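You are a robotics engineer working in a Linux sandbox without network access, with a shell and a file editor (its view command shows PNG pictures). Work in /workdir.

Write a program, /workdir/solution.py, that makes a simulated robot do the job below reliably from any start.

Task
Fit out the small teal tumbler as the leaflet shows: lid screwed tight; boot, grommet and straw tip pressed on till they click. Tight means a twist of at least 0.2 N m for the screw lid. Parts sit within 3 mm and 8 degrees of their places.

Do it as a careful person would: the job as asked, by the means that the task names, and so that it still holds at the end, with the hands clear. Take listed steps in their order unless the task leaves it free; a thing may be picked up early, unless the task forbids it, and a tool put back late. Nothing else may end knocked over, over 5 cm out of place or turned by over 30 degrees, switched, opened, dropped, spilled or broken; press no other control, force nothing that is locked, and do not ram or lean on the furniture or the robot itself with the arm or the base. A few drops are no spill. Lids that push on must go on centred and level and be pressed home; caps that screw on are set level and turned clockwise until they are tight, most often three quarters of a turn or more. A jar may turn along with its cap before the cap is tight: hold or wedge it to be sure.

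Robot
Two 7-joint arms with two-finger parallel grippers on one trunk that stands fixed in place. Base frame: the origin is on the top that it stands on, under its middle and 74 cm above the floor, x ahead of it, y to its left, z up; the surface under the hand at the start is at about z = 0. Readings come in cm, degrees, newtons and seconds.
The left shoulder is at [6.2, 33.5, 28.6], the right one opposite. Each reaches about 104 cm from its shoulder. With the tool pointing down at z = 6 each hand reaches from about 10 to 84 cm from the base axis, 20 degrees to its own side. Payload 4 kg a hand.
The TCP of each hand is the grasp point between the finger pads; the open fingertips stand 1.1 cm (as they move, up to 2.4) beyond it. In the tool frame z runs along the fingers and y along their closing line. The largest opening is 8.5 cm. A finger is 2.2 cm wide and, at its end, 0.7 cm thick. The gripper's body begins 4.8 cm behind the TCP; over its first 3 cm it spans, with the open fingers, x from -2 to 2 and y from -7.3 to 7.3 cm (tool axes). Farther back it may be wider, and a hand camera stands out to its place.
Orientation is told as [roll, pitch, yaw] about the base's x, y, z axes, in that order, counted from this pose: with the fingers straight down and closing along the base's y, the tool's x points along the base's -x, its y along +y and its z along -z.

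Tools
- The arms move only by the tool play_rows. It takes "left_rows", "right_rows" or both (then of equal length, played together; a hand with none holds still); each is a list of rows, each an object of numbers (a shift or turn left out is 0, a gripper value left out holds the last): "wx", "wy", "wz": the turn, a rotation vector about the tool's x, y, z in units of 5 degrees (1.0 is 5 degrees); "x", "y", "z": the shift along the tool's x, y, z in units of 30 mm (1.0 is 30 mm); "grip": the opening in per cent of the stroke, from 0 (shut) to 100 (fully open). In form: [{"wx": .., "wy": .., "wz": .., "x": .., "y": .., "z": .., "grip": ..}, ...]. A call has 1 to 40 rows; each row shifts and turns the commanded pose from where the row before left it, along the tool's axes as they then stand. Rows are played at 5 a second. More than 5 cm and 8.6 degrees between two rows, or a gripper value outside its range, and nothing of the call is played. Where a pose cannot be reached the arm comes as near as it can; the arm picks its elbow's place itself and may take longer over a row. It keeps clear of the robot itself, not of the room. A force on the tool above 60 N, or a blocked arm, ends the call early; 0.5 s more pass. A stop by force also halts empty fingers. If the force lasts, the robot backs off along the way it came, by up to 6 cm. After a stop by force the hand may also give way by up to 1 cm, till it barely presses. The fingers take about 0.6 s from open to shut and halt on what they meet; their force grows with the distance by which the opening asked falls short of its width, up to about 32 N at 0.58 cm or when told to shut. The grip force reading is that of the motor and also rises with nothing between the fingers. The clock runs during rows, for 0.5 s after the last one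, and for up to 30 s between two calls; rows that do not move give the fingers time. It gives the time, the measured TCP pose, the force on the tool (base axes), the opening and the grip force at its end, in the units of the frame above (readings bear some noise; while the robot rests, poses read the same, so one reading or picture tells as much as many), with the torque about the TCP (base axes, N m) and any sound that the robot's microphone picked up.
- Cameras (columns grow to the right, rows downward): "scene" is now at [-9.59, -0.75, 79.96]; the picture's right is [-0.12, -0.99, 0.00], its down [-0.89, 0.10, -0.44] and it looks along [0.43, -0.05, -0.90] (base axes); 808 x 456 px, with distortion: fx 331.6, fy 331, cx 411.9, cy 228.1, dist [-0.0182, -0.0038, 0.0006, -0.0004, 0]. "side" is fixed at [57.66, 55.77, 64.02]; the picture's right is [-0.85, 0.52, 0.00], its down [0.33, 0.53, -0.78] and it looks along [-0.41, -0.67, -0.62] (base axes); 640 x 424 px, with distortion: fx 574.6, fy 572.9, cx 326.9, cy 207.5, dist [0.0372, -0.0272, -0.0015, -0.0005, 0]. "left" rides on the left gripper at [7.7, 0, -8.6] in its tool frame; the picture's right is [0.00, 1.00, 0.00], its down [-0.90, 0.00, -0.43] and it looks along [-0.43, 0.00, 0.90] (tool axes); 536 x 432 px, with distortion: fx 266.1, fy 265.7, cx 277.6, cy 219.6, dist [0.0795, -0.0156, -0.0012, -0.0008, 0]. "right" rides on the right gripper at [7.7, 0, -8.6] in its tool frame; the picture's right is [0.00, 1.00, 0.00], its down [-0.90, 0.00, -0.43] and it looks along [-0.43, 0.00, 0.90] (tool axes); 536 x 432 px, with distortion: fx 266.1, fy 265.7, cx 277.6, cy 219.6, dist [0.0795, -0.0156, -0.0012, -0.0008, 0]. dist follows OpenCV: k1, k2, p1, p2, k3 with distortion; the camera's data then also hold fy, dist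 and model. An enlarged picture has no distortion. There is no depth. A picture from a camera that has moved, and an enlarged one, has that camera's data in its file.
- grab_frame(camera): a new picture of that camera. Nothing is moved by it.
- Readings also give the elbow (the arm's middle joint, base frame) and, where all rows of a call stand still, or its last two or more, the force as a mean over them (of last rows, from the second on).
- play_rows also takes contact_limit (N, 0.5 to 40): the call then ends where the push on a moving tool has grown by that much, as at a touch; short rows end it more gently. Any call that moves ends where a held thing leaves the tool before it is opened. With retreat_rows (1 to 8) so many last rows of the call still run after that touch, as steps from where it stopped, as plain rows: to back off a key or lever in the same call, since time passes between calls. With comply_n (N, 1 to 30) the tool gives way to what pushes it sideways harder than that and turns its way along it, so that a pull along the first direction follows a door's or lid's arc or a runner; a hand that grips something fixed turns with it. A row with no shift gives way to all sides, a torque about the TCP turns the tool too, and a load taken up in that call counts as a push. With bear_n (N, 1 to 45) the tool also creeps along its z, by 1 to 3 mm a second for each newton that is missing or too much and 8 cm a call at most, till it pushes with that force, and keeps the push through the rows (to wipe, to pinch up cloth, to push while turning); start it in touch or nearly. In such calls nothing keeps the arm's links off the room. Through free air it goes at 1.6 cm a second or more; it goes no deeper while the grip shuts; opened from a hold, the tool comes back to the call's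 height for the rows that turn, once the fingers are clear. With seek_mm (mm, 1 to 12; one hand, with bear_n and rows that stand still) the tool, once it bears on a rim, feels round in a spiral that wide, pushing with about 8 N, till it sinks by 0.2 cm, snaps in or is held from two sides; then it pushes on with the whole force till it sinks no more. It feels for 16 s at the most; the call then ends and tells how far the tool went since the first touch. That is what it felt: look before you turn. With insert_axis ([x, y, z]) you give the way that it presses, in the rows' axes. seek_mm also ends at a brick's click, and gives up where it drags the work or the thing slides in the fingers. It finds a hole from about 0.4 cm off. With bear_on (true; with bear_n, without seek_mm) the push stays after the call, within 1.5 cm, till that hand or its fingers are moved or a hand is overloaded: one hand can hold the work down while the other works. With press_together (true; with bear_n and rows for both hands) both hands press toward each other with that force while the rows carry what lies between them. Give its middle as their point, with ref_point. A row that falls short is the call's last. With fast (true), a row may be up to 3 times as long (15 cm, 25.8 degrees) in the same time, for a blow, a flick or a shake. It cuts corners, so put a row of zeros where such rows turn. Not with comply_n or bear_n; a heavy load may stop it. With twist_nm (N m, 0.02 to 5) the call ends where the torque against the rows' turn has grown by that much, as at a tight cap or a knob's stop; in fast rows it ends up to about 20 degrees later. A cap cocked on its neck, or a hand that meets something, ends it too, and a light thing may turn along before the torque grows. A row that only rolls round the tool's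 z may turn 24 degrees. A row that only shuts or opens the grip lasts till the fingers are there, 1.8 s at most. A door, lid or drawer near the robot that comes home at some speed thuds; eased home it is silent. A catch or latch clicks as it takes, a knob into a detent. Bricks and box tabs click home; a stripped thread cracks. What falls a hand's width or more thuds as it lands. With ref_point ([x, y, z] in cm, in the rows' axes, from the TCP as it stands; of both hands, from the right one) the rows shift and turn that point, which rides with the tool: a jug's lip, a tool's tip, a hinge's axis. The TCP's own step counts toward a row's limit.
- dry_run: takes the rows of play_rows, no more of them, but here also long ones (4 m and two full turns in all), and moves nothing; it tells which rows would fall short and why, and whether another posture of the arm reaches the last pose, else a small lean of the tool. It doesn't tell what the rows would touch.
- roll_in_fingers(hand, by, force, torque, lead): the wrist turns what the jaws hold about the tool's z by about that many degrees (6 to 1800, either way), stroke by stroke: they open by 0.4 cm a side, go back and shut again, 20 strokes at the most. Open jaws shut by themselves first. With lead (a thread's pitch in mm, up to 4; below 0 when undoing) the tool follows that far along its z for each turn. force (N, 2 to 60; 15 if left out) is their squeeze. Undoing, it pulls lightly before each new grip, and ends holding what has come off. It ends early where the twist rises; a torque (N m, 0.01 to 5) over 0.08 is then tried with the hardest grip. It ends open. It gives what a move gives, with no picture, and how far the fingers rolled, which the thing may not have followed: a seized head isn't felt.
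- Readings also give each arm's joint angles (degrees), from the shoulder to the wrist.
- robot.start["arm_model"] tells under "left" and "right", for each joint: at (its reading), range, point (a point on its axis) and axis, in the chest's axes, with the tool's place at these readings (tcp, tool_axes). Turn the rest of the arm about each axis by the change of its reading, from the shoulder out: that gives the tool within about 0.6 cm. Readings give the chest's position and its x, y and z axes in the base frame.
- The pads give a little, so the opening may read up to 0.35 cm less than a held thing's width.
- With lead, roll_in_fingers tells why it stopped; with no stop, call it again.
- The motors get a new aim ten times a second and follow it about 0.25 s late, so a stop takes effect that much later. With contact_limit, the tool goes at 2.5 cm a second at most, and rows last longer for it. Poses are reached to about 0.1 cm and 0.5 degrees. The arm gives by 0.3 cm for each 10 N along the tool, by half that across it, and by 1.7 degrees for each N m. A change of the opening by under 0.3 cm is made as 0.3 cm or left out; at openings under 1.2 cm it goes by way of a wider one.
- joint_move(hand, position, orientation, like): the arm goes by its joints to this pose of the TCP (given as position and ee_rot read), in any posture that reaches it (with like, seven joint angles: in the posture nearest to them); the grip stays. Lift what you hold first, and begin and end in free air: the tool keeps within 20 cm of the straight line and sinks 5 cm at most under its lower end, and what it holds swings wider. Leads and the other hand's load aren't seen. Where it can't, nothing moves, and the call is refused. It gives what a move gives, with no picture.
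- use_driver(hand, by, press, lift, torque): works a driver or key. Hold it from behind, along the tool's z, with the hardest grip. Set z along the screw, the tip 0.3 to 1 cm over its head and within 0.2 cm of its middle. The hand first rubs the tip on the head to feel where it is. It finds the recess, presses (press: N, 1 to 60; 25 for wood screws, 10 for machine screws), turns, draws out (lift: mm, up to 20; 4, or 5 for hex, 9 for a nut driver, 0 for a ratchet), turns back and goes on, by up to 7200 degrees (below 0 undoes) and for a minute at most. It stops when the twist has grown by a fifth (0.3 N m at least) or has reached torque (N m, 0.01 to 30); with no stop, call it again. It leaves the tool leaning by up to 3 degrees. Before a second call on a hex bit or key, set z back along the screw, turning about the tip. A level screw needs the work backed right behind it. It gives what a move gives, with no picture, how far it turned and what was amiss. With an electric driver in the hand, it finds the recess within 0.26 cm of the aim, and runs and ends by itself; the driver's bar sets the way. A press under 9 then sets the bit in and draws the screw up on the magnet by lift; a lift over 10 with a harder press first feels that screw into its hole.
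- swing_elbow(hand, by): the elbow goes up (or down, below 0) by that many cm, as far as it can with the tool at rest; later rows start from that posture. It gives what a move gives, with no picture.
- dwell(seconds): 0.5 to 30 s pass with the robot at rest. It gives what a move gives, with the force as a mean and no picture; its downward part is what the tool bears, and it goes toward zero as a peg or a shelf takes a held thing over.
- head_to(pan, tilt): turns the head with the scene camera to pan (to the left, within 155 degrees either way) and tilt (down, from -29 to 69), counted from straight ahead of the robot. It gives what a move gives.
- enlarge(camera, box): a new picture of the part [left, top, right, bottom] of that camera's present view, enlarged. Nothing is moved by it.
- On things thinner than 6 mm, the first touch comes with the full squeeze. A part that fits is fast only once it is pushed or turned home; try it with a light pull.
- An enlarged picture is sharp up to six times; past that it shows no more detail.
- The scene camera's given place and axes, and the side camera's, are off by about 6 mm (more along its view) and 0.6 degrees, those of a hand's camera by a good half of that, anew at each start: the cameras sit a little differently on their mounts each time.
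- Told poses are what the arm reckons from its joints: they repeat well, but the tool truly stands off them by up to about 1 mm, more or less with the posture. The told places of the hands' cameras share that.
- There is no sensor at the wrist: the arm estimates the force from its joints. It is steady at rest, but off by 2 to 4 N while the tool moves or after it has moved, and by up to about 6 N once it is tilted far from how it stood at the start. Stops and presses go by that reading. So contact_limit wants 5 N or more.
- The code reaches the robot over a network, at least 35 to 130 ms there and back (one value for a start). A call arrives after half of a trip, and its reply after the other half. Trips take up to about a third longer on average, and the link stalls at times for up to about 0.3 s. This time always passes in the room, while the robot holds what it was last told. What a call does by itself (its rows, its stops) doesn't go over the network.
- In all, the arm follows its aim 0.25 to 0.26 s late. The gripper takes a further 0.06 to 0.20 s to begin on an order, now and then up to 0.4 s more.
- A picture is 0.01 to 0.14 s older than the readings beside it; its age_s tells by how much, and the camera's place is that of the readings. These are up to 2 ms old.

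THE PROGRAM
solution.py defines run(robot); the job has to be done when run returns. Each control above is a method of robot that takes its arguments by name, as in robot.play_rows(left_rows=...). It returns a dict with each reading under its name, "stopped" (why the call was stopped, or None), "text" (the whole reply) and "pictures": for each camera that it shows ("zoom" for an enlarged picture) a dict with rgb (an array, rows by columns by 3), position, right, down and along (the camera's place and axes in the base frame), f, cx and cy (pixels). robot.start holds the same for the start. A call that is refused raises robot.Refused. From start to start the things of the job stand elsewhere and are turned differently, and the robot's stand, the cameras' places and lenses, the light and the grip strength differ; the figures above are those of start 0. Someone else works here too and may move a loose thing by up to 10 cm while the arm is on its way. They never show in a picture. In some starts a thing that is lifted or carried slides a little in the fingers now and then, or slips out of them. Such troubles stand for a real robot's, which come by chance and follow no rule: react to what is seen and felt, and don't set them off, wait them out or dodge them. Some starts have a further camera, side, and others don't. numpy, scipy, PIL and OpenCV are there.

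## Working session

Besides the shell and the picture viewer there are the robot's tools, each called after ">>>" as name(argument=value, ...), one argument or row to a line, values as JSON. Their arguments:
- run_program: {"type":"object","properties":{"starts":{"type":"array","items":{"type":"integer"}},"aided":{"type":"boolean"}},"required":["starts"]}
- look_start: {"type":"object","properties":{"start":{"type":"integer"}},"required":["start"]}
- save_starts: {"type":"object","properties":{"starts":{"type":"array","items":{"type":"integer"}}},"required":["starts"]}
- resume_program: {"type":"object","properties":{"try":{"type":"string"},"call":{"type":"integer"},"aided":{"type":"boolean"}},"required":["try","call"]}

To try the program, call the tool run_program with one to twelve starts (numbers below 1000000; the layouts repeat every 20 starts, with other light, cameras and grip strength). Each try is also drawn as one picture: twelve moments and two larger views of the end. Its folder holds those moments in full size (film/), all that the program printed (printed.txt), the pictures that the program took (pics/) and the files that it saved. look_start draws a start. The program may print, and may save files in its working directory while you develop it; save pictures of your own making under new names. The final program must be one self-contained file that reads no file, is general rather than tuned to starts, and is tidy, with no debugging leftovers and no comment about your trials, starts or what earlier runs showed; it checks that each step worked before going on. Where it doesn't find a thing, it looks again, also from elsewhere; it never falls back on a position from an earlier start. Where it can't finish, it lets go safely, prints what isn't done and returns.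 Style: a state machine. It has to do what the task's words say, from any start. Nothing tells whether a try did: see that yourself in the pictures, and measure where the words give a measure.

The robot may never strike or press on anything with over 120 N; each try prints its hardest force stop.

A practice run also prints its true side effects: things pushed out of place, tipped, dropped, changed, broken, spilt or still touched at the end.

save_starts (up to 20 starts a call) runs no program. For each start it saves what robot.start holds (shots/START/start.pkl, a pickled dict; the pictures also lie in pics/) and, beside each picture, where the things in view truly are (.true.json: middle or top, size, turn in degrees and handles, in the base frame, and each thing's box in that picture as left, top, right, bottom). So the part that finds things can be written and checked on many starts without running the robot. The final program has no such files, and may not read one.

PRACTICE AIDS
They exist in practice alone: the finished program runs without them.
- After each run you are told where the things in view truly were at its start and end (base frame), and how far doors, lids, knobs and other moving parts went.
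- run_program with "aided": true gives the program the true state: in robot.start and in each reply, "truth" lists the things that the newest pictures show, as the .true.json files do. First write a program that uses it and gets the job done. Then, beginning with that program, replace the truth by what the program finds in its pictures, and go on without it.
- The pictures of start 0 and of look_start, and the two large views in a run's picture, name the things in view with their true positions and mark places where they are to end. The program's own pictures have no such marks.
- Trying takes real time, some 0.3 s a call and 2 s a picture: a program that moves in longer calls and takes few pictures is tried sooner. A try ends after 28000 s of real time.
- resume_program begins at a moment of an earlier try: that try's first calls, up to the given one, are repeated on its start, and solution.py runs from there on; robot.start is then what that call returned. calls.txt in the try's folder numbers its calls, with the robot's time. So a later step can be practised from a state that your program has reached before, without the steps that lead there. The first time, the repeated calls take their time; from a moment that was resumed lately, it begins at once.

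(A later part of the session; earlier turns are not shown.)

```bash
cd /workdir && ls runs | tail -5; ls runs/090* | head -30; cat w/lg.sh; for d in $(ls -d runs/090*/* | grep -E '10004|47113|23011'); do echo "== $d"; ls $d; cat $d/printed.txt | cut -c1-200; done
```

```text
090_start514259
090_start58234
090_start69975
090_start777780
090_start900002
runs/090_start10004:
calls.txt
film
film.png
pics
printed.txt
solution.py

runs/090_start120036:
calls.txt
film
film.png
pics
printed.txt
solution.py

runs/090_start23011:
calls.txt
film
film.png
pics
printed.txt
solution.py

runs/090_start250417:
calls.txt
film
film.png
pics
printed.txt
#!/bin/bash
# lg.sh RUN [from] [to] [v]: compact log
d=$(ls -d /workdir/runs/$1* | head -1)
python3 - "$d/log.txt" "${2:-0}" "${3:-99999}" "${4:-}" <<'P'
import sys,re
f,a,b,v=sys.argv[1],int(sys.argv[2]),int(sys.argv[3]),sys.argv[4]; n=0
for l in open(f):
    l=l.rstrip(); m=re.match(r'  (\d+) ',l)
    if m: n=int(m[1])
    if not a<=n<=b: continue
    if m and 'v' not in v:
        if 'enlarge' in l: print(' ',n,'look',l.split()[2]); continue
        if not re.search(r'heard|reach|stop|force|touch|twist|block|grip0\.0|left the',l.split(' w=')[-1]+l[:22]): continue
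    if m and ' joint ' in l and 'j' not in v and l.rstrip()[-1].isdigit(): continue
    if l.startswith('   after') and re.match(r'   after (next|recover|survey|prepare)',l): continue
    if l.startswith('== next') or 'fit review' in l and 'r' not in v or 'fit calibrate' in l or 'fit register' in l: continue
    l=re.sub(r"stopped in row (\d+).*",r"STOP\1",l).replace("{'contact_limit':","{c"); l=re.sub(r" age \d+| Mz=\S+","",l); l=re.sub(r'\[ +','[',l); l=re.sub(r' +\]',']',l); l=re.sub(r'(?<=\S) +',' ',l).replace(', ',',').replace("'",'')
    print(l[:260])
P
== runs/090_start10004/calls.txt
runs/090_start10004/calls.txt
== runs/090_start10004/film
00_0s.png
01_33s.png
02_90s.png
03_126s.png
04_183s.png
05_283s.png
06_394s.png
07_564s.png
08_624s.png
09_721s.png
10_889s.png
11_1030s.png
== runs/090_start10004/film.png
runs/090_start10004/film.png
== runs/090_start10004/pics
000_left.json
000_left.png
000_right.json
000_right.png
000_scene.json
000_scene.png
000_side.json
000_side.png
012_left.json
012_left.png
014_zoom.json
014_zoom.png
017_zoom.json
017_zoom.png
019_zoom.json
019_zoom.png
020_right.json
020_right.png
022_zoom.json
022_zoom.png
025_zoom.json
025_zoom.png
027_zoom.json
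027_zoom.png
029_scene.json
029_scene.png
030_zoom.json
030_zoom.png
031_zoom.json
031_zoom.png
032_zoom.json
032_zoom.png
033_zoom.json
033_zoom.png
034_zoom.json
034_zoom.png
041_zoom.json
041_zoom.png
046_zoom.json
046_zoom.png
050_zoom.json
050_zoom.png
056_zoom.json
056_zoom.png
067_zoom.json
067_zoom.png
081_zoom.json
081_zoom.png
084_zoom.json
084_zoom.png
107_zoom.json
107_zoom.png
110_zoom.json
110_zoom.png
115_zoom.json
115_zoom.png
125_zoom.json
125_zoom.png
127_zoom.json
127_zoom.png
145_zoom.json
145_zoom.png
151_zoom.json
151_zoom.png
155_zoom.json
155_zoom.png
166_zoom.json
166_zoom.png
168_zoom.json
168_zoom.png
183_zoom.json
183_zoom.png
187_zoom.json
187_zoom.png
190_zoom.json
190_zoom.png
199_zoom.json
199_zoom.png
201_zoom.json
201_zoom.png
220_zoom.json
220_zoom.png
229_zoom.json
229_zoom.png
246_zoom.json
246_zoom.png
258_zoom.json
258_zoom.png
265_zoom.json
265_zoom.png
288_zoom.json
288_zoom.png
294_zoom.json
294_zoom.png
295_zoom.json
295_zoom.png
305_zoom.json
305_zoom.png
317_scene.json
317_scene.png
318_zoom.json
318_zoom.png
319_zoom.json
319_zoom.png
320_zoom.json
320_zoom.png
321_zoom.json
321_zoom.png
322_zoom.json
322_zoom.png
329_zoom.json
329_zoom.png
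330_zoom.json
330_zoom.png
339_scene.json
339_scene.png
340_zoom.json
340_zoom.png
341_zoom.json
341_zoom.png
342_zoom.json
342_zoom.png
343_zoom.json
343_zoom.png
344_zoom.json
344_zoom.png
349_zoom.json
349_zoom.png
350_zoom.json
350_zoom.png
358_scene.json
358_scene.png
359_zoom.json
359_zoom.png
360_zoom.json
360_zoom.png
361_zoom.json
361_zoom.png
362_zoom.json
362_zoom.png
363_zoom.json
363_zoom.png
369_zoom.json
369_zoom.png
370_zoom.json
370_zoom.png
374_zoom.json
374_zoom.png
386_scene.json
386_scene.png
387_zoom.json
387_zoom.png
388_zoom.json
388_zoom.png
389_zoom.json
389_zoom.png
390_zoom.json
390_zoom.png
391_zoom.json
391_zoom.png
398_zoom.json
398_zoom.png
399_zoom.json
399_zoom.png
408_scene.json
408_scene.png
409_zoom.json
409_zoom.png
410_zoom.json
410_zoom.png
411_zoom.json
411_zoom.png
412_zoom.json
412_zoom.png
413_zoom.json
413_zoom.png
420_zoom.json
420_zoom.png
421_zoom.json
421_zoom.png
429_scene.json
429_scene.png
430_zoom.json
430_zoom.png
431_zoom.json
431_zoom.png
432_zoom.json
432_zoom.png
433_zoom.json
433_zoom.png
434_zoom.json
434_zoom.png
440_zoom.json
440_zoom.png
441_zoom.json
441_zoom.png
453_zoom.json
453_zoom.png
463_zoom.json
463_zoom.png
465_zoom.json
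465_zoom.png
487_zoom.json
487_zoom.png
496_zoom.json
496_zoom.png
501_zoom.json
501_zoom.png
508_zoom.json
508_zoom.png
510_zoom.json
510_zoom.png
523_zoom.json
523_zoom.png
531_zoom.json
531_zoom.png
534_zoom.json
534_zoom.png
535_zoom.json
535_zoom.png
538_zoom.json
538_zoom.png
546_zoom.json
546_zoom.png
549_zoom.json
549_zoom.png
567_zoom.json
567_zoom.png
576_zoom.json
576_zoom.png
581_zoom.json
581_zoom.png
582_zoom.json
582_zoom.png
585_zoom.json
585_zoom.png
593_zoom.json
593_zoom.png
595_zoom.json
595_zoom.png
620_zoom.json
620_zoom.png
624_zoom.json
624_zoom.png
626_zoom.json
626_zoom.png
640_zoom.json
640_zoom.png
== runs/090_start10004/printed.txt
runs/090_start10004/printed.txt
== runs/090_start10004/solution.py
runs/090_start10004/solution.py
== runs/090_start23011/calls.txt
runs/090_start23011/calls.txt
== runs/090_start23011/film
00_0s.png
01_31s.png
02_72s.png
03_113s.png
04_157s.png
05_225s.png
06_313s.png
07_432s.png
08_597s.png
09_671s.png
10_785s.png
11_884s.png
== runs/090_start23011/film.png
runs/090_start23011/film.png
== runs/090_start23011/pics
000_left.json
000_left.png
000_right.json
000_right.png
000_scene.json
000_scene.png
000_side.json
000_side.png
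012_left.json
012_left.png
014_zoom.json
014_zoom.png
017_zoom.json
017_zoom.png
019_zoom.json
019_zoom.png
020_right.json
020_right.png
022_zoom.json
022_zoom.png
024_zoom.json
024_zoom.png
027_zoom.json
027_zoom.png
029_scene.json
029_scene.png
030_zoom.json
030_zoom.png
031_zoom.json
031_zoom.png
032_zoom.json
032_zoom.png
033_zoom.json
033_zoom.png
034_zoom.json
034_zoom.png
041_zoom.json
041_zoom.png
044_zoom.json
044_zoom.png
054_zoom.json
054_zoom.png
056_zoom.json
056_zoom.png
071_zoom.json
071_zoom.png
077_zoom.json
077_zoom.png
081_zoom.json
081_zoom.png
087_zoom.json
087_zoom.png
096_zoom.json
096_zoom.png
110_zoom.json
110_zoom.png
112_zoom.json
112_zoom.png
142_zoom.json
142_zoom.png
147_zoom.json
147_zoom.png
152_zoom.json
152_zoom.png
162_zoom.json
162_zoom.png
164_zoom.json
164_zoom.png
182_zoom.json
182_zoom.png
186_zoom.json
186_zoom.png
196_zoom.json
196_zoom.png
205_zoom.json
205_zoom.png
208_zoom.json
208_zoom.png
222_zoom.json
222_zoom.png
225_zoom.json
225_zoom.png
228_zoom.json
228_zoom.png
237_zoom.json
237_zoom.png
239_zoom.json
239_zoom.png
257_zoom.json
257_zoom.png
266_zoom.json
266_zoom.png
282_zoom.json
282_zoom.png
294_zoom.json
294_zoom.png
310_zoom.json
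310_zoom.png
335_zoom.json
335_zoom.png
339_zoom.json
339_zoom.png
340_zoom.json
340_zoom.png
351_zoom.json
351_zoom.png
356_zoom.json
356_zoom.png
373_zoom.json
373_zoom.png
374_zoom.json
374_zoom.png
377_zoom.json
377_zoom.png
386_zoom.json
386_zoom.png
388_zoom.json
388_zoom.png
407_zoom.json
407_zoom.png
410_zoom.json
410_zoom.png
414_zoom.json
414_zoom.png
422_zoom.json
422_zoom.png
424_zoom.json
424_zoom.png
437_zoom.json
437_zoom.png
445_zoom.json
445_zoom.png
451_zoom.json
451_zoom.png
452_zoom.json
452_zoom.png
455_zoom.json
455_zoom.png
464_zoom.json
464_zoom.png
472_scene.json
472_scene.png
473_zoom.json
473_zoom.png
474_zoom.json
474_zoom.png
475_zoom.json
475_zoom.png
476_zoom.json
476_zoom.png
477_zoom.json
477_zoom.png
482_zoom.json
482_zoom.png
484_zoom.json
484_zoom.png
496_zoom.json
496_zoom.png
505_zoom.json
505_zoom.png
513_zoom.json
513_zoom.png
519_zoom.json
519_zoom.png
523_zoom.json
523_zoom.png
529_zoom.json
529_zoom.png
532_zoom.json
532_zoom.png
534_zoom.json
534_zoom.png
548_zoom.json
548_zoom.png
552_zoom.json
552_zoom.png
555_zoom.json
555_zoom.png
556_zoom.json
556_zoom.png
561_zoom.json
561_zoom.png
568_zoom.json
568_zoom.png
570_zoom.json
570_zoom.png
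593_zoom.json
593_zoom.png
597_zoom.json
597_zoom.png
599_zoom.json
599_zoom.png
614_zoom.json
614_zoom.png
== runs/090_start23011/printed.txt
runs/090_start23011/printed.txt
== runs/090_start23011/solution.py
runs/090_start23011/solution.py
== runs/090_start47113/calls.txt
runs/090_start47113/calls.txt
== runs/090_start47113/film
00_0s.png
01_31s.png
02_64s.png
03_101s.png
04_143s.png
05_183s.png
06_255s.png
07_321s.png
08_441s.png
09_613s.png
10_681s.png
11_783s.png
== runs/090_start47113/film.png
runs/090_start47113/film.png
== runs/090_start47113/pics
000_left.json
000_left.png
000_right.json
000_right.png
000_scene.json
000_scene.png
000_side.json
000_side.png
011_left.json
011_left.png
013_zoom.json
013_zoom.png
016_zoom.json
016_zoom.png
018_zoom.json
018_zoom.png
019_right.json
019_right.png
021_zoom.json
021_zoom.png
023_zoom.json
023_zoom.png
026_zoom.json
026_zoom.png
028_scene.json
028_scene.png
029_zoom.json
029_zoom.png
030_zoom.json
030_zoom.png
031_zoom.json
031_zoom.png
032_zoom.json
032_zoom.png
033_zoom.json
033_zoom.png
040_zoom.json
040_zoom.png
045_zoom.json
045_zoom.png
056_zoom.json
056_zoom.png
062_zoom.json
062_zoom.png
072_zoom.json
072_zoom.png
091_zoom.json
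091_zoom.png
093_zoom.json
093_zoom.png
115_zoom.json
115_zoom.png
118_zoom.json
118_zoom.png
123_zoom.json
123_zoom.png
133_zoom.json
133_zoom.png
136_zoom.json
136_zoom.png
160_zoom.json
160_zoom.png
164_zoom.json
164_zoom.png
174_zoom.json
174_zoom.png
184_zoom.json
184_zoom.png
186_zoom.json
186_zoom.png
202_zoom.json
202_zoom.png
205_zoom.json
205_zoom.png
208_zoom.json
208_zoom.png
217_zoom.json
217_zoom.png
219_zoom.json
219_zoom.png
231_zoom.json
231_zoom.png
235_zoom.json
235_zoom.png
252_zoom.json
252_zoom.png
265_zoom.json
265_zoom.png
279_zoom.json
279_zoom.png
307_zoom.json
307_zoom.png
311_zoom.json
311_zoom.png
312_zoom.json
312_zoom.png
315_zoom.json
315_zoom.png
324_zoom.json
324_zoom.png
326_zoom.json
326_zoom.png
346_zoom.json
346_zoom.png
350_zoom.json
350_zoom.png
354_zoom.json
354_zoom.png
359_zoom.json
359_zoom.png
368_zoom.json
368_zoom.png
377_zoom.json
377_zoom.png
386_zoom.json
386_zoom.png
395_zoom.json
395_zoom.png
399_zoom.json
399_zoom.png
407_zoom.json
407_zoom.png
409_zoom.json
409_zoom.png
423_zoom.json
423_zoom.png
431_zoom.json
431_zoom.png
436_zoom.json
436_zoom.png
437_zoom.json
437_zoom.png
440_zoom.json
440_zoom.png
449_zoom.json
449_zoom.png
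451_zoom.json
451_zoom.png
464_zoom.json
464_zoom.png
467_zoom.json
467_zoom.png
472_zoom.json
472_zoom.png
473_zoom.json
473_zoom.png
476_zoom.json
476_zoom.png
485_zoom.json
485_zoom.png
487_zoom.json
487_zoom.png
508_zoom.json
508_zoom.png
512_zoom.json
512_zoom.png
515_zoom.json
515_zoom.png
529_zoom.json
529_zoom.png
== runs/090_start47113/printed.txt
runs/090_start47113/printed.txt
== runs/090_start47113/solution.py
runs/090_start47113/solution.pycat: runs/090_start10004/calls.txt/printed.txt: Not a directory
cat: runs/090_start10004/film/printed.txt: No such file or directory
cat: runs/090_start10004/film.png/printed.txt: Not a directory
cat: runs/090_start10004/pics/printed.txt: No such file or directory
cat: runs/090_start10004/printed.txt/printed.txt: Not a directory
cat: runs/090_start10004/solution.py/printed.txt: Not a directory
cat: runs/090_start23011/calls.txt/printed.txt: Not a directory
cat: runs/090_start23011/film/printed.txt: No such file or directory
cat: runs/090_start23011/film.png/printed.txt: Not a directory
cat: runs/090_start23011/pics/printed.txt: No such file or directory
cat: runs/090_start23011/printed.txt/printed.txt: Not a directory
cat: runs/090_start23011/solution.py/printed.txt: Not a directory
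cat: runs/090_start47113/calls.txt/printed.txt: Not a directory
cat: runs/090_start47113/film/printed.txt: No such file or directory
cat: runs/090_start47113/film.png/printed.txt: Not a directory
cat: runs/090_start47113/pics/printed.txt: No such file or directory
cat: runs/090_start47113/printed.txt/printed.txt: Not a directory
cat: runs/090_start47113/solution.py/printed.txt: Not a directory
```

```bash
cd /workdir && for d in runs/088_* runs/089_* runs/090_*; do n=$(grep -vc 'is fitted out' $d/printed.txt); echo "$(basename $d) [$(tail -1 $d/printed.txt)]: $(grep -v 'is fitted out' $d/printed.txt | cut -c1-70 | uniq -c | sed 's/^ *//' | tr '\n' ';')"; done; cat build.sh; ls src dev
```

```text
088_start787 [The tumbler is fitted out.]: 
088_start788 [The tumbler is fitted out.]: 1 boot: the boot is not seen in the fingers;1 grommet: the left arm was stopped: stopped (left hand): the held thing;
088_start789 [The tumbler is fitted out.]: 1 lid: it has moved;
088_start790 [The tumbler is fitted out.]: 
088_start791 [The tumbler is fitted out.]: 
088_start792 [The tumbler is fitted out.]: 
088_start793 [The tumbler is fitted out.]: 1 tumbler: it has moved;
088_start794 [The tumbler is fitted out.]: 
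088_start795 [The tumbler is fitted out.]: 
088_start796 [The tumbler is fitted out.]: 1 tumbler: it slipped out of the fingers;
088_start797 [The tumbler is fitted out.]: 
088_start798 [The tumbler is fitted out.]: 
089_start799 [The tumbler is fitted out.]: 1 tumbler: it has moved;
089_start800 [The tumbler is fitted out.]: 1 lid: it has moved;
089_start801 [The tumbler is fitted out.]: 
089_start802 [The tumbler is fitted out.]: 1 lid: it has moved;
089_start803 [The tumbler is fitted out.]: 1 seal: it slipped out of the fingers;2 seal: it is not seen in its place;
089_start804 [The tumbler is fitted out.]: 
089_start805 [The tumbler is fitted out.]: 
089_start806 [The tumbler is fitted out.]: 
089_start807 [The tumbler is fitted out.]: 1 lid: it has moved;
089_start808 [The tumbler is fitted out.]: 1 lid: it has moved;
089_start809 [The tumbler is fitted out.]: 
089_start810 [The tumbler is fitted out.]: 
090_start10004 [The tumbler is fitted out.]: 1 grommet: the left hand fell short: stopped in row 5 (left hand): the f;1 grommet: no hand can take it where it lies;1 grommet: no hand can get at it;1 grommet: no hand can take it where it lies;1 grommet: no hand can get at it;1 grommet: the left hand fell short: stopped in row 6 (left hand): the f;1 grommet: no hand can take it where it lies;1 grommet: no hand can get at it;1 grommet: no hand can take it where it lies;1 grommet: no hand can get at it;
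090_start120036 [The tumbler is fitted out.]: 
090_start23011 [The tumbler is fitted out.]: 1 daisy: the tumbler is not where it was;2 daisy: no petal points along the handle;
090_start250417 [The tumbler is fitted out.]: 
090_start35552 [The tumbler is fitted out.]: 
090_start386918 [The tumbler is fitted out.]: 
090_start47113 [The tumbler is fitted out.]: 6 straw: it lies elsewhere;
090_start514259 [The tumbler is fitted out.]: 
090_start58234 [The tumbler is fitted out.]: 1 lid: it has moved;
090_start69975 [The tumbler is fitted out.]: 
090_start777780 [The tumbler is fitted out.]: 
090_start900002 [The tumbler is fitted out.]: 
#!/bin/bash
# build.sh [dev [RUN:CALL|- [stop expression] [extra file]]]
cd /workdir; cat src/*.py > solution.py
if [ "$1" = dev ]; then
  cat dev/harness.py >> solution.py
  if [ -n "$2" ] && [ "$2" != - ]; then
    f=$(ls -t runs/${2%:*}*/state_$(printf %04d ${2#*:})_*.pkl | head -1); echo $f
    python3 -c "import zlib,base64,sys; print('\n_RESUME =',base64.b64encode(zlib.compress(open('$f','rb').read())))" >> solution.py
  fi
  [ -n "$3" ] && printf '\n_STOP = """%s"""\n' "$3" >> solution.py
  [ -n "$4" ] && cat "$4" >> solution.py
fi
python3 -m py_compile solution.py && wc -l solution.py
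dev:
catch.py
collect.py
collect2.py
drop.py
e1.py
e10.py
e11.py
e2.py
e3.py
e4.py
e5.py
e6.py
e7.py
e8.py
e9.py
ecommon.py
harness.py
kin.py
lib0.py
scatter.py
xroom.py

src:
00_head.py
10_geometry.py
20_kinematics.py
30_shapes.py
40_vision.py
42_things.py
44_find.py
46_room.py
50_arm.py
60_plans.py
70_job.py
```

View /workdir/runs/090_start10004/pics/294_zoom.png

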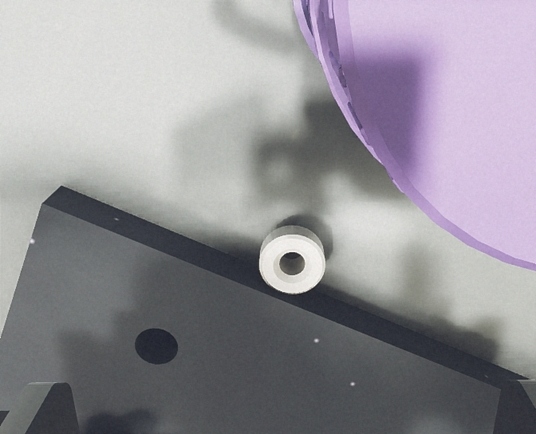

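```bash
cd /workdir && cat dev/harness.py; sed -n 290,455p runs/090_start10004/calls.txt | cut -c1-150 | grep -v -E 'enlarge|grab_frame|head_to' | head -70; ls -d runs/*_start* | awk -F_start '{ if ($2 % 20 == 4) print $0 }' | tr '\n' ' '
```

```text
# ======================================================================= dev harness
import time as _time, traceback as _tb, sys as _sys, pickle as _pk, zlib as _z
np.set_printoptions(precision=2, suppress=True, linewidth=220)
_LOG = open('log.txt', 'w'); _T = {}; _J = []; _N = [0]; _LAST = {}
_NAME = dict(boot='silicone boot', tumbler='small teal tumbler', handle='ring handle', seal='seal ring', lid='screw lid', grommet='straw grommet', straw='drinking straw', daisy='daisy topper', tip='straw tip')
def _log(*a): print(*a, file=_LOG, flush=True)
_print = print
def print(*a, **k):
    if k: return _print(*a, **k)
    _log('!!', *a); _print(f'[{_N[0]}]', *a)
def _tr():
    names = dict.fromkeys([_NAME[_J[0].part.name], 'small teal tumbler'])
    return ' '.join(f"T{_T[n]['centre']}/{_T[n]['tilt']}" for n in names if n in _T and _T[n]['n'] == _N[0])
_RESUME = None; _STOP = None
def _table(job): return [job, job.link, job.room, *job.arms, *job.room.fixtures, *job.room.parts]
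def _snap(job, name):
    objs = _table(job); ids = {id(o): k for k, o in enumerate(objs)}
    ids.update({id(g): ('g', i, k) for i, p in enumerate(job.room.parts) for k, g in enumerate(p.grasps)})
    class P(_pk.Pickler):
        def persistent_id(self, o):
            if isinstance(o, type) and globals().get(o.__name__) is o and o is not SimpleNamespace: return ('c', o.__name__)
            if isinstance(o, State): return ('s', o.name)
            return ids.get(id(o))
    def dyn(o):
        if isinstance(o, Thing): return {k: v for k, v in vars(o).items() if k in ('pose', 'fitted', 'foot')}
        if o is job.link: return dict(clicks=o.clicks, readings={k: v for k, v in o.readings.items() if k != 'pictures'})
        return {k: v for k, v in vars(o).items() if not (o is job.room and k in ('parts', 'named', 'boards', 'post', 'leaflet', 'fixtures'))}
    with open(f'state_{_N[0]:04d}_{name}.pkl', 'wb') as f: P(f).dump((_N[0], [dyn(o) for o in objs]))
def _restore(job, blob):
    import io; objs = _table(job)
    class U(_pk.Unpickler):
        def persistent_load(self, k):
            if isinstance(k, int): return objs[k]
            return globals()[k[1]] if k[0] == 'c' else State[k[1]] if k[0] == 's' else job.room.parts[k[1]].grasps[min(k[2], len(job.room.parts[k[1]].grasps) - 1)]
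    _N[0], ds = U(io.BytesIO(blob)).load()
    for o, d in zip(objs, ds): vars(o).update(d)
_call = Link.call
def _c(self, control, **kw):
    try: r = _call(self, control, **kw)
    except Trouble: _log('   REFUSED', control, {k: np.round(v, 1).tolist() if k in ('position', 'orientation', 'like') else v for k, v in kw.items()}, [a.joints for a in _J[0].arms]); raise
    _N[0] += 1; _LAST['r'] = r
    for t in r.get('truth') or []:
        o = _T.get(t['name'])
        if o and t['name'] in _NAME.values() and norm(np.subtract(o['centre'], t['centre'])) > 1 and _J[0].part.name not in [k for k, v in _NAME.items() if v == t['name']]:
            _log('   MOVED', t['name'], o['centre'], t['centre'], t['tilt'])
        _T[t['name']] = dict(t, n=_N[0])
    h = kw.get('hand') or ('left' if 'left_rows' in kw else 'right' if 'right_rows' in kw else None)
    ex = [l for l in r['text'].split('\n') if l and not l.startswith(('time', 'left_', 'right_', 'chest', 'head pan', 'left joints', 'right joints', 'stopped'))]
    if h:
        o = {k: v for k, v in kw.items() if 'rows' not in k and k not in ('hand', 'position', 'orientation', 'like')}
        rows = kw.get(h + '_rows'); g = f"grip{rows[0]['grip']*.085:.1f}" if rows and 'grip' in rows[0] else f'n{len(rows)}' if rows else 'joint'
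        _log(f"  {_N[0]} {h[0]} {g} t={r['time']} p={r[h+'_position']} r={r[h+'_ee_rot']} F={r[h+'_force']} Mz={r[h+'_moment'][2]} w={r[h+'_opening']} {_tr()} {o or ''} {r['stopped'] or ''}", *ex)
    else: _log(f"  {_N[0]} {control} {kw.get('camera','')} {kw.get('box','')}")
    return r
Link.call = _c
def _err(part, pose):
    t = _T.get(_NAME[part.name])
    if not t or pose is None: return f'{part.name}: ' + ('none' if pose is None else f'{part.middle(pose)} tilt {between(pose[:3,2],UP):.0f}')
    return f"{part.name} at {part.middle(pose)} err {part.middle(pose)-t['centre']} tilt {between(pose[:3,2],UP):.1f}/{t['tilt']} age {_N[0]-t['n']}"
_pol = Fit.polish; _FITS = []
def _p(self):
    _pol(self); f = _sys._getframe(1); name = f.f_code.co_name
    if name == 'refit': f = f.f_back; name = f.f_code.co_name + ':' + _sys._getframe(1).f_locals['thing'].name
    if not name.startswith(('<list', '<genexpr>:x', 'find', 'see_handle', 'aim_bow')): _log(f'     fit {name} score {self.score:.2f} shown {self.shown:.2f} step {self.step[:3]} {np.degrees(self.step[3:])}'); _draw(self, name)
    return self
Fit.polish = _p
def _draw(fit, name):
    for v in fit.views:
        if not hasattr(v, 'im'): v.im = v.rgb.astype(np.uint8)[..., ::-1].copy(); v.k = 0
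        P, px, _, w = v.outline(fit.bodies_in(v), 5 / v.scale(fit.axes[:3, 3])); s = v.shows(P, fit.screens)
        for q in px[s]: cv2.circle(v.im, (int(round(q[0])), int(round(q[1]))), 1, ((0, 0, 255), (0, 255, 0), (255, 80, 0), (0, 220, 255))[v.k % 4], -1)
        v.k += 1; cv2.imwrite(f'fit_{v.n:04d}.jpg', v.im)
_look = Camera.look
def _l(self, *a, **k):
    v = _look(self, *a, **k); v.n = _N[0]
    _pk.dump(dict(camera=v.camera, cast=self.cast, f=v.focal, middle=v.middle, truth=dict(_T), fitted=[p.name for p in _J[0].room.fitted()], rgb=None, tools={a.side: (a.pose, a.opening, a.hold if a.part else None) for a in _J[0].arms},
                  poses={t.name + str(i) * (t.name == 'board'): t.pose for i, t in enumerate(_J[0].room.fixtures + _J[0].room.parts)}), open(f'view_{v.n:04d}.pkl', 'wb'))
    return v
Camera.look = _l
_lf = Room.look_for
def _f(self, part, views, *a, **k):
    f = _lf(self, part, views, *a, **k); _log('     look_for', f'{f.merit:.2f} ' + _err(part, f.pose) if f else part.name + ' nothing')
    if f: _draw(f, '')
    return f
Room.look_for = _f
def _wrap(name):
    f = getattr(Job, name)
    def g(self, *a):
        if _STOP and eval(_STOP): return State.END
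        t = _time.process_time(); _log(f'== {name} {self.part.name} [{_N[0]}]')
        if not a: _snap(self, name)
        try: return f(self, *a)
        finally:
            arm = self.arm; _log(f'   after {name} cpu {_time.process_time()-t:.1f}:', _err(self.part, arm.pose @ arm.hold if arm.part else self.part.pose))
    setattr(Job, name, g)
for _s in State:
    if _s is not State.END: _wrap(_s.name.lower())
_sp = Job.see_place
def _spl(self, *a):
    _sp(self, *a); arm = self.arm; top = self.room.fitted()[-1]
    _log('     held', _err(self.part, arm.pose @ arm.hold), '| top', _err(top, top.pose))
Job.see_place = _spl
_cm = Job.complain
def _cmp(self, t):
    if isinstance(t, ValueError): _log(_tb.format_exc())
    _cm(self, t)
Job.complain = _cmp
_lc = Room.look_on_cup
def _loc(self, part, view):
    p = _lc(self, part, view); _log('     look_on_cup', _err(part, p)); return p
Room.look_on_cup = _loc
def run(robot):
    job = Job(robot); _J.append(job)
    if _RESUME: _restore(job, _z.decompress(__import__('base64').b64decode(_RESUME)))
    try: job.run()
    except Exception: _log(_tb.format_exc()); _print(_tb.format_exc()[-600:])
    _print(f'cpu {_time.process_time():.0f}')
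_so = allot
def allot(choices):
    r = _so(choices)
    for part, f in r: _log('     survey', f'{f.merit:.2f} ' + _err(part, f.pose)); _draw(f, '')
    return r
290 490.5 s play_rows
291 491.3 s play_rows
292 493.8 s joint_move
293 496.4 s joint_move
294 499.0 s joint_move
295 501.5 s joint_move
303 516.5 s joint_move
304 519.0 s joint_move
305 520.2 s joint_move
306 521.1 s play_rows
309 526.7 s play_rows
310 527.6 s play_rows
311 529.0 s joint_move
312 531.4 s joint_move
313 533.9 s joint_move
321 547.6 s joint_move
322 550.0 s joint_move
323 552.5 s joint_move
324 555.0 s joint_move
325 555.9 s play_rows
328 561.6 s play_rows
329 564.0 s joint_move
331 565.3 s play_rows
332 567.1 s play_rows
333 568.1 s play_rows
334 568.9 s play_rows
335 571.0 s play_rows
336 572.5 s joint_move
337 575.1 s joint_move
338 577.7 s joint_move
339 580.4 s joint_move
340 582.9 s joint_move
348 595.3 s joint_move
349 597.7 s joint_move
350 600.2 s joint_move
351 602.6 s joint_move
352 603.7 s joint_move
353 605.0 s play_rows
356 611.4 s play_rows
357 612.3 s play_rows
358 614.7 s joint_move
359 617.4 s joint_move
360 620.0 s joint_move
361 622.5 s joint_move
369 657.6 s joint_move
370 660.0 s joint_move
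371 662.6 s joint_move
372 665.1 s joint_move
373 665.9 s play_rows
376 671.7 s play_rows
377 672.5 s play_rows
378 675.2 s joint_move
379 677.6 s joint_move
380 680.1 s joint_move
381 682.6 s joint_move
389 697.2 s joint_move
390 700.2 s joint_move
391 703.3 s joint_move
392 706.3 s joint_move
393 707.2 s play_rows
396 714.8 s joint_move
397 717.8 s joint_move
398 720.9 s joint_move
399 724.0 s joint_move
400 725.2 s play_rows
401 727.2 s joint_move
402 730.0 s joint_move
403 732.8 s joint_move
404 735.6 s joint_move
405 738.5 s joint_move
runs/016_start4 runs/022_start104 runs/023_start104 runs/031_start324 runs/037_start404 runs/038_start404 runs/041_start444 runs/048_start484 runs/049_start504 runs/052_start544 runs/055_start584 runs/056_start604 runs/058_start644 runs/059_start644 runs/061_start704 runs/062_start724 runs/064_start744 runs/073_start764 runs/074_start784 runs/076_start784 runs/089_start804 runs/090_start10004 
```

```bash
cd /workdir && for d in $(ls -d runs/*_start* | awk -F_start '{ if ($2 % 20 == 4) print $0 }' | tail -16); do echo "$(basename $d) $(ls $d/log.txt 2>/dev/null | wc -l) [$(tail -1 $d/printed.txt | cut -c1-40)]: $(grep -v 'is fitted out' $d/printed.txt | grep -v ^cpu | cut -c1-60 | uniq -c | sed 's/^ *//' | tr '\n' ';' | cut -c1-420)"; done; ./build.sh dev - "self.room.named['grommet'].fitted"
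```

```text
041_start444 1 [cpu 75]: 1 [403] daisy: it sits too high;1 [416] daisy: it sits too high;
048_start484 1 [cpu 252]: 1 [43] FORCED DROP boot [26.97 -6.98  7.73];1 [45] boot: the right arm was stopped: the held thing left th;1 [344] FORCED DROP straw [27.35 -7.11 33.71];1 [346] straw: it slipped out of the fingers;1 [421] FORCED DROP daisy [27.35 -7.21 25.7 ];1 [423] daisy: it slipped out of the fingers;1 [448] daisy: it is not seen in its place;1 [456] daisy: it is not seen in its place;
049_start504 0 [The tumbler is fitted out.]: 
052_start544 1 [cpu 260]: 1 [96] tumbler: it catches on the way in;1 [306] FORCED DROP grommet [ 9.99 15.01  8.19];1 [310] grommet: forced;1 [332] grommet: it is not where it was seen;1 [416] grommet: it is not where it was seen;1 [611] FORCED DROP tip [11.59 12.35  8.19];1 [616] tip: forced;1 [637] tip: it is not where it was seen;
055_start584 1 [cpu 155]: 1 [130] FORCED DROP handle [ 31.03 -28.07  13.93];1 [135] handle: forced;1 [424] FORCED DROP daisy [16.98 26.4   8.15];1 [430] daisy: forced;
056_start604 0 [The tumbler is fitted out.]: 
058_start644 1 [cpu 1923]: 1 [102] FORCED DROP handle [ 24.23 -10.68  19.12];1 [104] handle: it slipped out of the fingers;1 [123] handle: it is not seen in its place;1 [126] handle: it is not seen in its place;1 [140] handle: it is not where it was seen;1 [280] handle: the handle is nowhere to be seen;1 [301] handle: it is not seen in its place;1 [304] handle: it is not seen in its place;1 [321] handle: it lies elsewhere;1 [330] handle: it is
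059_start644 1 [cpu 32]: 1 [123] handle: it sits askew;1 [126] handle: it sits askew;1 [197] Not done: lid, grommet, straw, daisy, tip;
061_start704 0 [The tumbler is fitted out.]: 
062_start724 0 [The tumbler is fitted out.]: 
064_start744 0 [The tumbler is fitted out.]: 
073_start764 0 [The tumbler is fitted out.]: 
074_start784 0 [The tumbler is fitted out.]: 1 grommet: the left hand fell short: stopped in row 5 (left ha;1 grommet: no hand can take it where it lies;1 grommet: no hand can get at it;1 grommet: no hand can take it where it lies;1 grommet: no hand can get at it;1 grommet: the left hand fell short: stopped in row 5 (left ha;1 daisy: it is not where it was seen;
076_start784 1 [cpu 147]: 1 [271] grommet: the left hand fell short: stopped in row 6 (l;1 [292] grommet: no hand can take it where it lies;1 [292] grommet: no hand can get at it;1 [309] grommet: no hand can take it where it lies;1 [309] grommet: no hand can get at it;1 [338] grommet: the left hand fell short: stopped in row 6 (l;
089_start804 0 [The tumbler is fitted out.]: 
090_start10004 0 [The tumbler is fitted out.]: 1 grommet: the left hand fell short: stopped in row 5 (left ha;1 grommet: no hand can take it where it lies;1 grommet: no hand can get at it;1 grommet: no hand can take it where it lies;1 grommet: no hand can get at it;1 grommet: the left hand fell short: stopped in row 6 (left ha;1 grommet: no hand can take it where it lies;1 grommet: no hand can get at it;1 grommet: no hand can take it where it lies;1 grommet: no h
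2749 solution.py
```

>>> run_program(
  starts=[10004],
  aided=true,
)

```text
start 10004: the program ran to its end; ended at 647 s after 377 calls; force stops 0; side effects: none; picture: runs/091_start10004/film.png
truly, at the start (base frame, cm): silicone boot middle [24.0, -10.6, 1.3], turned -70.0 degrees; ring handle middle [23.5, 5.2, 5.9], turned -87.0 degrees; seal ring middle [23.5, 15.1, 2.9], turned -87.0 degrees; drinking straw middle [34.9, -33.8, 9.1], turned -85.0 degrees; daisy topper middle [23.6, -30.3, 3.2], turned -85.0 degrees; small teal tumbler middle [32.6, 11.7, 4.6], turned -78.0 degrees; screw lid middle [31.8, -19.7, 2.4], turned 68.0 degrees; straw grommet middle [25.7, -19.9, 0.8], turned -159.0 degrees; straw tip middle [24.0, -35.8, 3.9], turned -85.0 degrees; tumbler leaflet middle [53.2, -10.1, 13.3], turned -91.0 degrees; lid parts board middle [29.6, -29.8, 1.7], turned -85.0 degrees; cup parts board middle [29.3, 9.1, 4.6], turned -87.0 degrees; mica tub middle [61.5, -72.0, 3.5], turned -74.0 degrees
truly, at the end (base frame, cm): silicone boot middle [24.1, -10.8, 1.3], turned -114.0 degrees; ring handle middle [22.8, -11.5, 8.4], turned -151.0 degrees; seal ring middle [24.1, -10.8, 12.9], turned -161.0 degrees; drinking straw middle [34.9, -33.9, 9.1], turned -85.0 degrees; daisy topper middle [23.6, -30.3, 3.2], turned -85.0 degrees; small teal tumbler middle [24.1, -10.8, 6.8], turned 179.0 degrees; screw lid middle [24.1, -10.8, 12.8], turned -141.0 degrees; straw grommet middle [24.1, -10.8, 14.0], turned 169.0 degrees; straw tip middle [24.0, -35.8, 3.9], turned -85.0 degrees; cup parts board middle [29.3, 9.1, 4.6], turned -87.0 degrees; lid parts board middle [29.5, -29.8, 1.7], turned -85.0 degrees; tumbler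 leaflet middle [53.2, -10.1, 13.3], turned -91.0 degrees
[253] grommet: no hand can take it where it lies
[253] grommet: no hand can get at it
[269] grommet: no hand can take it where it lies
[269] grommet: no hand can get at it
[285] grommet: no hand can take it where it lies
[285] grommet: no hand can get at it
[301] grommet: no hand can take it where it lies
[301] grommet: no hand can get at it
[317] grommet: no hand can take it where it lies
[317] grommet: no hand can get at it
[377] Not done: straw, daisy, tip
cpu 114
```

```bash
cd /workdir && ./build.sh >/dev/null; cmp solution.py w/final_088.py && echo restored; ls runs/091_start10004/state_* | tr '\n' ' ' | sed 's#runs/091_start10004/##g' | cut -c1-1500; echo; cat w/st.py | head -40; w/lg.sh 091 236 365 | cut -c1-210 | head -90
```

```text
restored
state_0000_prepare.pkl state_0022_survey.pkl state_0029_inspect.pkl state_0029_next.pkl state_0034_inspect.pkl state_0034_next.pkl state_0038_pick.pkl state_0045_hand_over.pkl state_0059_line_up.pkl state_0067_insert.pkl state_0085_check.pkl state_0088_inspect.pkl state_0088_next.pkl state_0091_pick.pkl state_0098_line_up.pkl state_0098_next.pkl state_0104_insert.pkl state_0117_check.pkl state_0124_inspect.pkl state_0124_next.pkl state_0128_pick.pkl state_0136_line_up.pkl state_0136_next.pkl state_0142_insert.pkl state_0152_check.pkl state_0155_inspect.pkl state_0155_next.pkl state_0158_pick.pkl state_0165_line_up.pkl state_0165_next.pkl state_0171_insert.pkl state_0179_check.pkl state_0184_run_down.pkl state_0213_tighten.pkl state_0243_check.pkl state_0247_inspect.pkl state_0247_next.pkl state_0253_pick.pkl state_0253_recover.pkl state_0253_sweep.pkl state_0255_survey.pkl state_0264_inspect.pkl state_0264_next.pkl state_0269_pick.pkl state_0269_recover.pkl state_0269_sweep.pkl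 state_0271_survey.pkl state_0280_inspect.pkl state_0280_next.pkl state_0285_pick.pkl state_0285_recover.pkl state_0285_sweep.pkl state_0287_survey.pkl state_0296_inspect.pkl state_0296_next.pkl state_0301_pick.pkl state_0301_recover.pkl state_0301_sweep.pkl state_0303_survey.pkl state_0312_inspect.pkl state_0312_next.pkl state_0317_pick.pkl state_0317_recover.pkl state_0317_sweep.pkl state_0319_survey.pkl state_0328_inspect.pkl state_0328_next.pkl state_0335_pick.pkl state_0350_line_up.pkl state_0350_n

import glob,pickle,io,time,sys,numpy as np
for _f in sorted(glob.glob('/workdir/src/[0-7]*.py')): exec(compile(open(_f).read(),_f,'exec'))
np.set_printoptions(legacy="1.25",precision=2,suppress=True,linewidth=200)
def state(r,n):
    f=sorted(glob.glob(f'/workdir/runs/{r}*/state_{n:04d}_*.pkl'),key=__import__('os').path.getmtime)[-1]
    start={f'{s}_{k}':[0,0,0] for s in SIDES for k in('position','ee_rot')}
    job=Job(SimpleNamespace(start=start)); objs=[job, job.link, job.room, *job.arms, *job.room.fixtures, *job.room.parts]
    class U(pickle.Unpickler):
        def persistent_load(self,k):
            if isinstance(k,int): return objs[k]
            return globals()[k[1]] if k[0]=='c' else State[k[1]] if k[0]=='s' else job.room.parts[k[1]].grasps[min(k[2],len(job.room.parts[k[1]].grasps)-1)]
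    for o,d in zip(objs,U(open(f,'rb')).load()[1]): vars(o).update(d)
    return job
def put(arm,q):
    T=forward(arm.side,q)[2]; R=arm.link.readings; s=arm.side
    R[s+'_joint angles']=q; R[s+'_position']=T[:3,3]; R[s+'_ee_rot']=Rotation.from_matrix((T@HANG)[:3,:3]).as_euler('xyz',degrees=True); arm.aim=T
   after tighten cpu 2.4: lid at [24.16 -10.74 12.85] err [0.16 -0.04 0.05] tilt 0.0/0
== check lid [243]
  247 look right
     fit cup_shift score 0.94 shown 0.43 step [-0.06 0.04 0.] [-0. 0. -0.]
     fit <genexpr>:lid score 0.83 shown 1.00 step [-0.01 0.02 0.05] [0.18 -0.14 -0.08]
     fit <genexpr>:lid score 0.84 shown 1.00 step [-0. 0.03 0.06] [0.28 -0.18 -0.]
     look_on_cup lid at [24.09 -10.68 12.9] err [0.09 0.02 0.1] tilt 0.2/0
   after check cpu 0.7: lid at [24.05 -10.68 12.85] err [0.05 0.02 0.05] tilt 0.0/0
== inspect grommet [247]
  252 look right
     fit look_for:grommet score 0.75 shown 1.00 step [0.38 -0.07 -1.16] [-0. 0.02 -0.]
     look_for 0.69 grommet at [25.7 -19.79 0.79] err [0. 0.11 -0.01] tilt 0.0/0
  253 look right
     fit look_for:grommet score 0.83 shown 1.00 step [0.01 0.02 0.05] [-0.18 -0.12 -0.02]
     look_for 0.73 grommet at [25.71 -19.78 0.83] err [0.01 0.12 0.03] tilt 0.2/0
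     fit settled:grommet score 0.28 shown 1.00 step [-0.12 -0. -0.] [0. 0. 0.]
     fit settled:grommet score 0.83 shown 1.00 step [-0. 0. 0.] [-0. -0. -0.]
   after inspect cpu 4.1: grommet at [25.72 -19.8 0.77] err [0.02 0.1 -0.03] tilt 0.0/0
== pick grommet [253]
!! grommet: no hand can take it where it lies
   after pick cpu 0.5: grommet at [25.72 -19.8 0.77] err [0.02 0.1 -0.03] tilt 0.0/0
== sweep grommet [253]
   after sweep cpu 1.1: grommet at [25.72 -19.8 0.77] err [0.02 0.1 -0.03] tilt 0.0/0
!! grommet: no hand can get at it
== recover grommet [253]
== survey grommet [255]
  260 look scene
     fit <genexpr>:board score 0.95 shown 1.00 step [0.04 0.25 0.01] [0.01 0.04 0.08]
     fit <genexpr>:board score 0.91 shown 0.98 step [0.02 -0.08 -0.01] [0.03 0.05 -0.03]
  261 look left
  262 look right
  263 look scene
  264 look scene
     survey 0.75 grommet at [25.14 -19.66 1.97] err [-0.56 0.24 1.17] tilt 0.0/0
     survey 0.67 daisy at [23.54 -30.39 3.14] err [-0.06 -0.09 -0.06] tilt 1.8/0
     fit settled:grommet score 0.75 shown 1.00 step [-0. 0. -0.] [0. 0. 0.]
     fit settled:grommet score 0.71 shown 0.97 step [0.01 -0.02 0.] [0. 0. -0.]
     fit settled:daisy score 0.68 shown 1.00 step [-0.01 -0. 0.] [-0. -0. 0.41]
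     fit settled:daisy score 0.68 shown 1.00 step [-0. 0. -0.] [-0. -0. 0.44]
     survey 0.84 straw at [34.85 -33.88 9.14] err [-0.05 0.02 0.04] tilt 0.1/0
     fit settled:straw score 0.86 shown 0.89 step [0.01 -0.01 0.] [-0. 0. 0.]
     survey 0.81 tip at [24.36 -36.25 3.14] err [0.36 -0.45 -0.76] tilt 0.8/0
     fit settled:tip score 0.83 shown 1.00 step [-0. -0. -0.] [0. -0. -0.]
     fit settled:tip score 0.83 shown 1.00 step [-0. 0. -0.] [0. -0. -0.]
== inspect grommet [264]
  268 look right
     fit look_for:grommet score 0.61 shown 1.00 step [0.79 0.13 -0.63] [-0. 0.03 -0.01]
     look_for 0.71 grommet at [25.74 -19.8 0.76] err [0.04 0.1 -0.04] tilt 0.0/0
  269 look right
     fit look_for:grommet score 0.84 shown 1.00 step [0.01 0.02 0.07] [-0.2 -0.04 0.01]
     look_for 0.75 grommet at [25.75 -19.78 0.83] err [0.05 0.12 0.03] tilt 0.2/0
     fit settled:grommet score 0.37 shown 1.00 step [-0.08 -0.03 -0.] [-0. 0. -0.]
     fit settled:grommet score 0.84 shown 1.00 step [-0. 0. 0.] [-0. -0. 0.]
   after inspect cpu 3.4: grommet at [25.75 -19.81 0.77] err [0.05 0.09 -0.03] tilt 0.0/0
== pick grommet [269]
!! grommet: no hand can take it where it lies
   after pick cpu 0.5: grommet at [25.75 -19.81 0.77] err [0.05 0.09 -0.03] tilt 0.0/0
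== sweep grommet [269]
   after sweep cpu 1.1: grommet at [25.75 -19.81 0.77] err [0.05 0.09 -0.03] tilt 0.0/0
!! grommet: no hand can get at it
== recover grommet [269]
== survey grommet [271]
  276 look scene
     fit <genexpr>:board score 0.96 shown 1.00 step [0. 0.21 0.02] [0.04 0.04 0.12]
     fit <genexpr>:board score 0.89 shown 0.98 step [-0.03 -0.14 -0.02] [0.05 0.07 0.01]
  277 look left
  278 look right
  279 look scene
  280 look scene
     survey 0.67 grommet at [25.1 -19.72 1.95] err [-0.6 0.18 1.15] tilt 0.0/0
     survey 0.70 daisy at [23.51 -30.43 3.15] err [-0.09 -0.13 -0.05] tilt 1.8/0
     fit settled:grommet score 0.66 shown 1.00 step [-0.01 0. -0.] [0. 0. 0.]
     fit settled:grommet score 0.65 shown 0.94 step [0.02 -0.02 0.] [-0. 0. -0.]
     fit settled:daisy score 0.69 shown 1.00 step [0. 0. 0.] [-0. -0. 0.24]
     fit settled:daisy score 0.70 shown 1.00 step [0. 0. -0.] [-0. -0. 0.22]
     survey 0.85 straw at [35.09 -34.14 8.8] err [0.19 -0.24 -0.3] tilt 0.1/0
     fit settled:straw score 0.86 shown 0.90 step [-0.04 0.03 -0.] [-0. 0. -0.]
     survey 0.87 tip at [23.91 -35.82 3.89] err [-0.09 -0.02 -0.01] tilt 5.1/0
     fit settled:tip score 0.83 shown 1.00 step [0.07 -0.09 0.] [0. -0. -0.]
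     fit settled:tip score 0.83 shown 1.00 step [0.07 -0.08 0.] [0. -0. -0.]
== inspect grommet [280]
  284 look right
     fit look_for:grommet score 0.75 shown 1.00 step [0.74 0.03 -1.15] [0.01 0.02 -0.]
     look_for 0.70 grommet at [25.72 -19.79 0.77] err [0.02 0.11 -0.03] tilt 0.5/0
  285 look right
     fit look_for:grommet score 0.82 shown 1.00 step [0. 0.01 0.03] [-0.2 -0.13 -0.02]
     look_for 0.74 grommet at [25.73 -19.78 0.8] err [0.03 0.12 -0.] tilt 0.5/0
     fit settled:grommet score 0.30 shown 1.00 step [-0.11 -0.03 -0.] [-0. 0. -0.]
     fit settled:grommet score 0.83 shown 1.00 step [-0. 0. 0.] [-0. -0. -0.]
   after inspect cpu 3.9: grommet at [25.74 -19.79 0.77] err [0.04 0.11 -0.03] tilt 0.0/0
```

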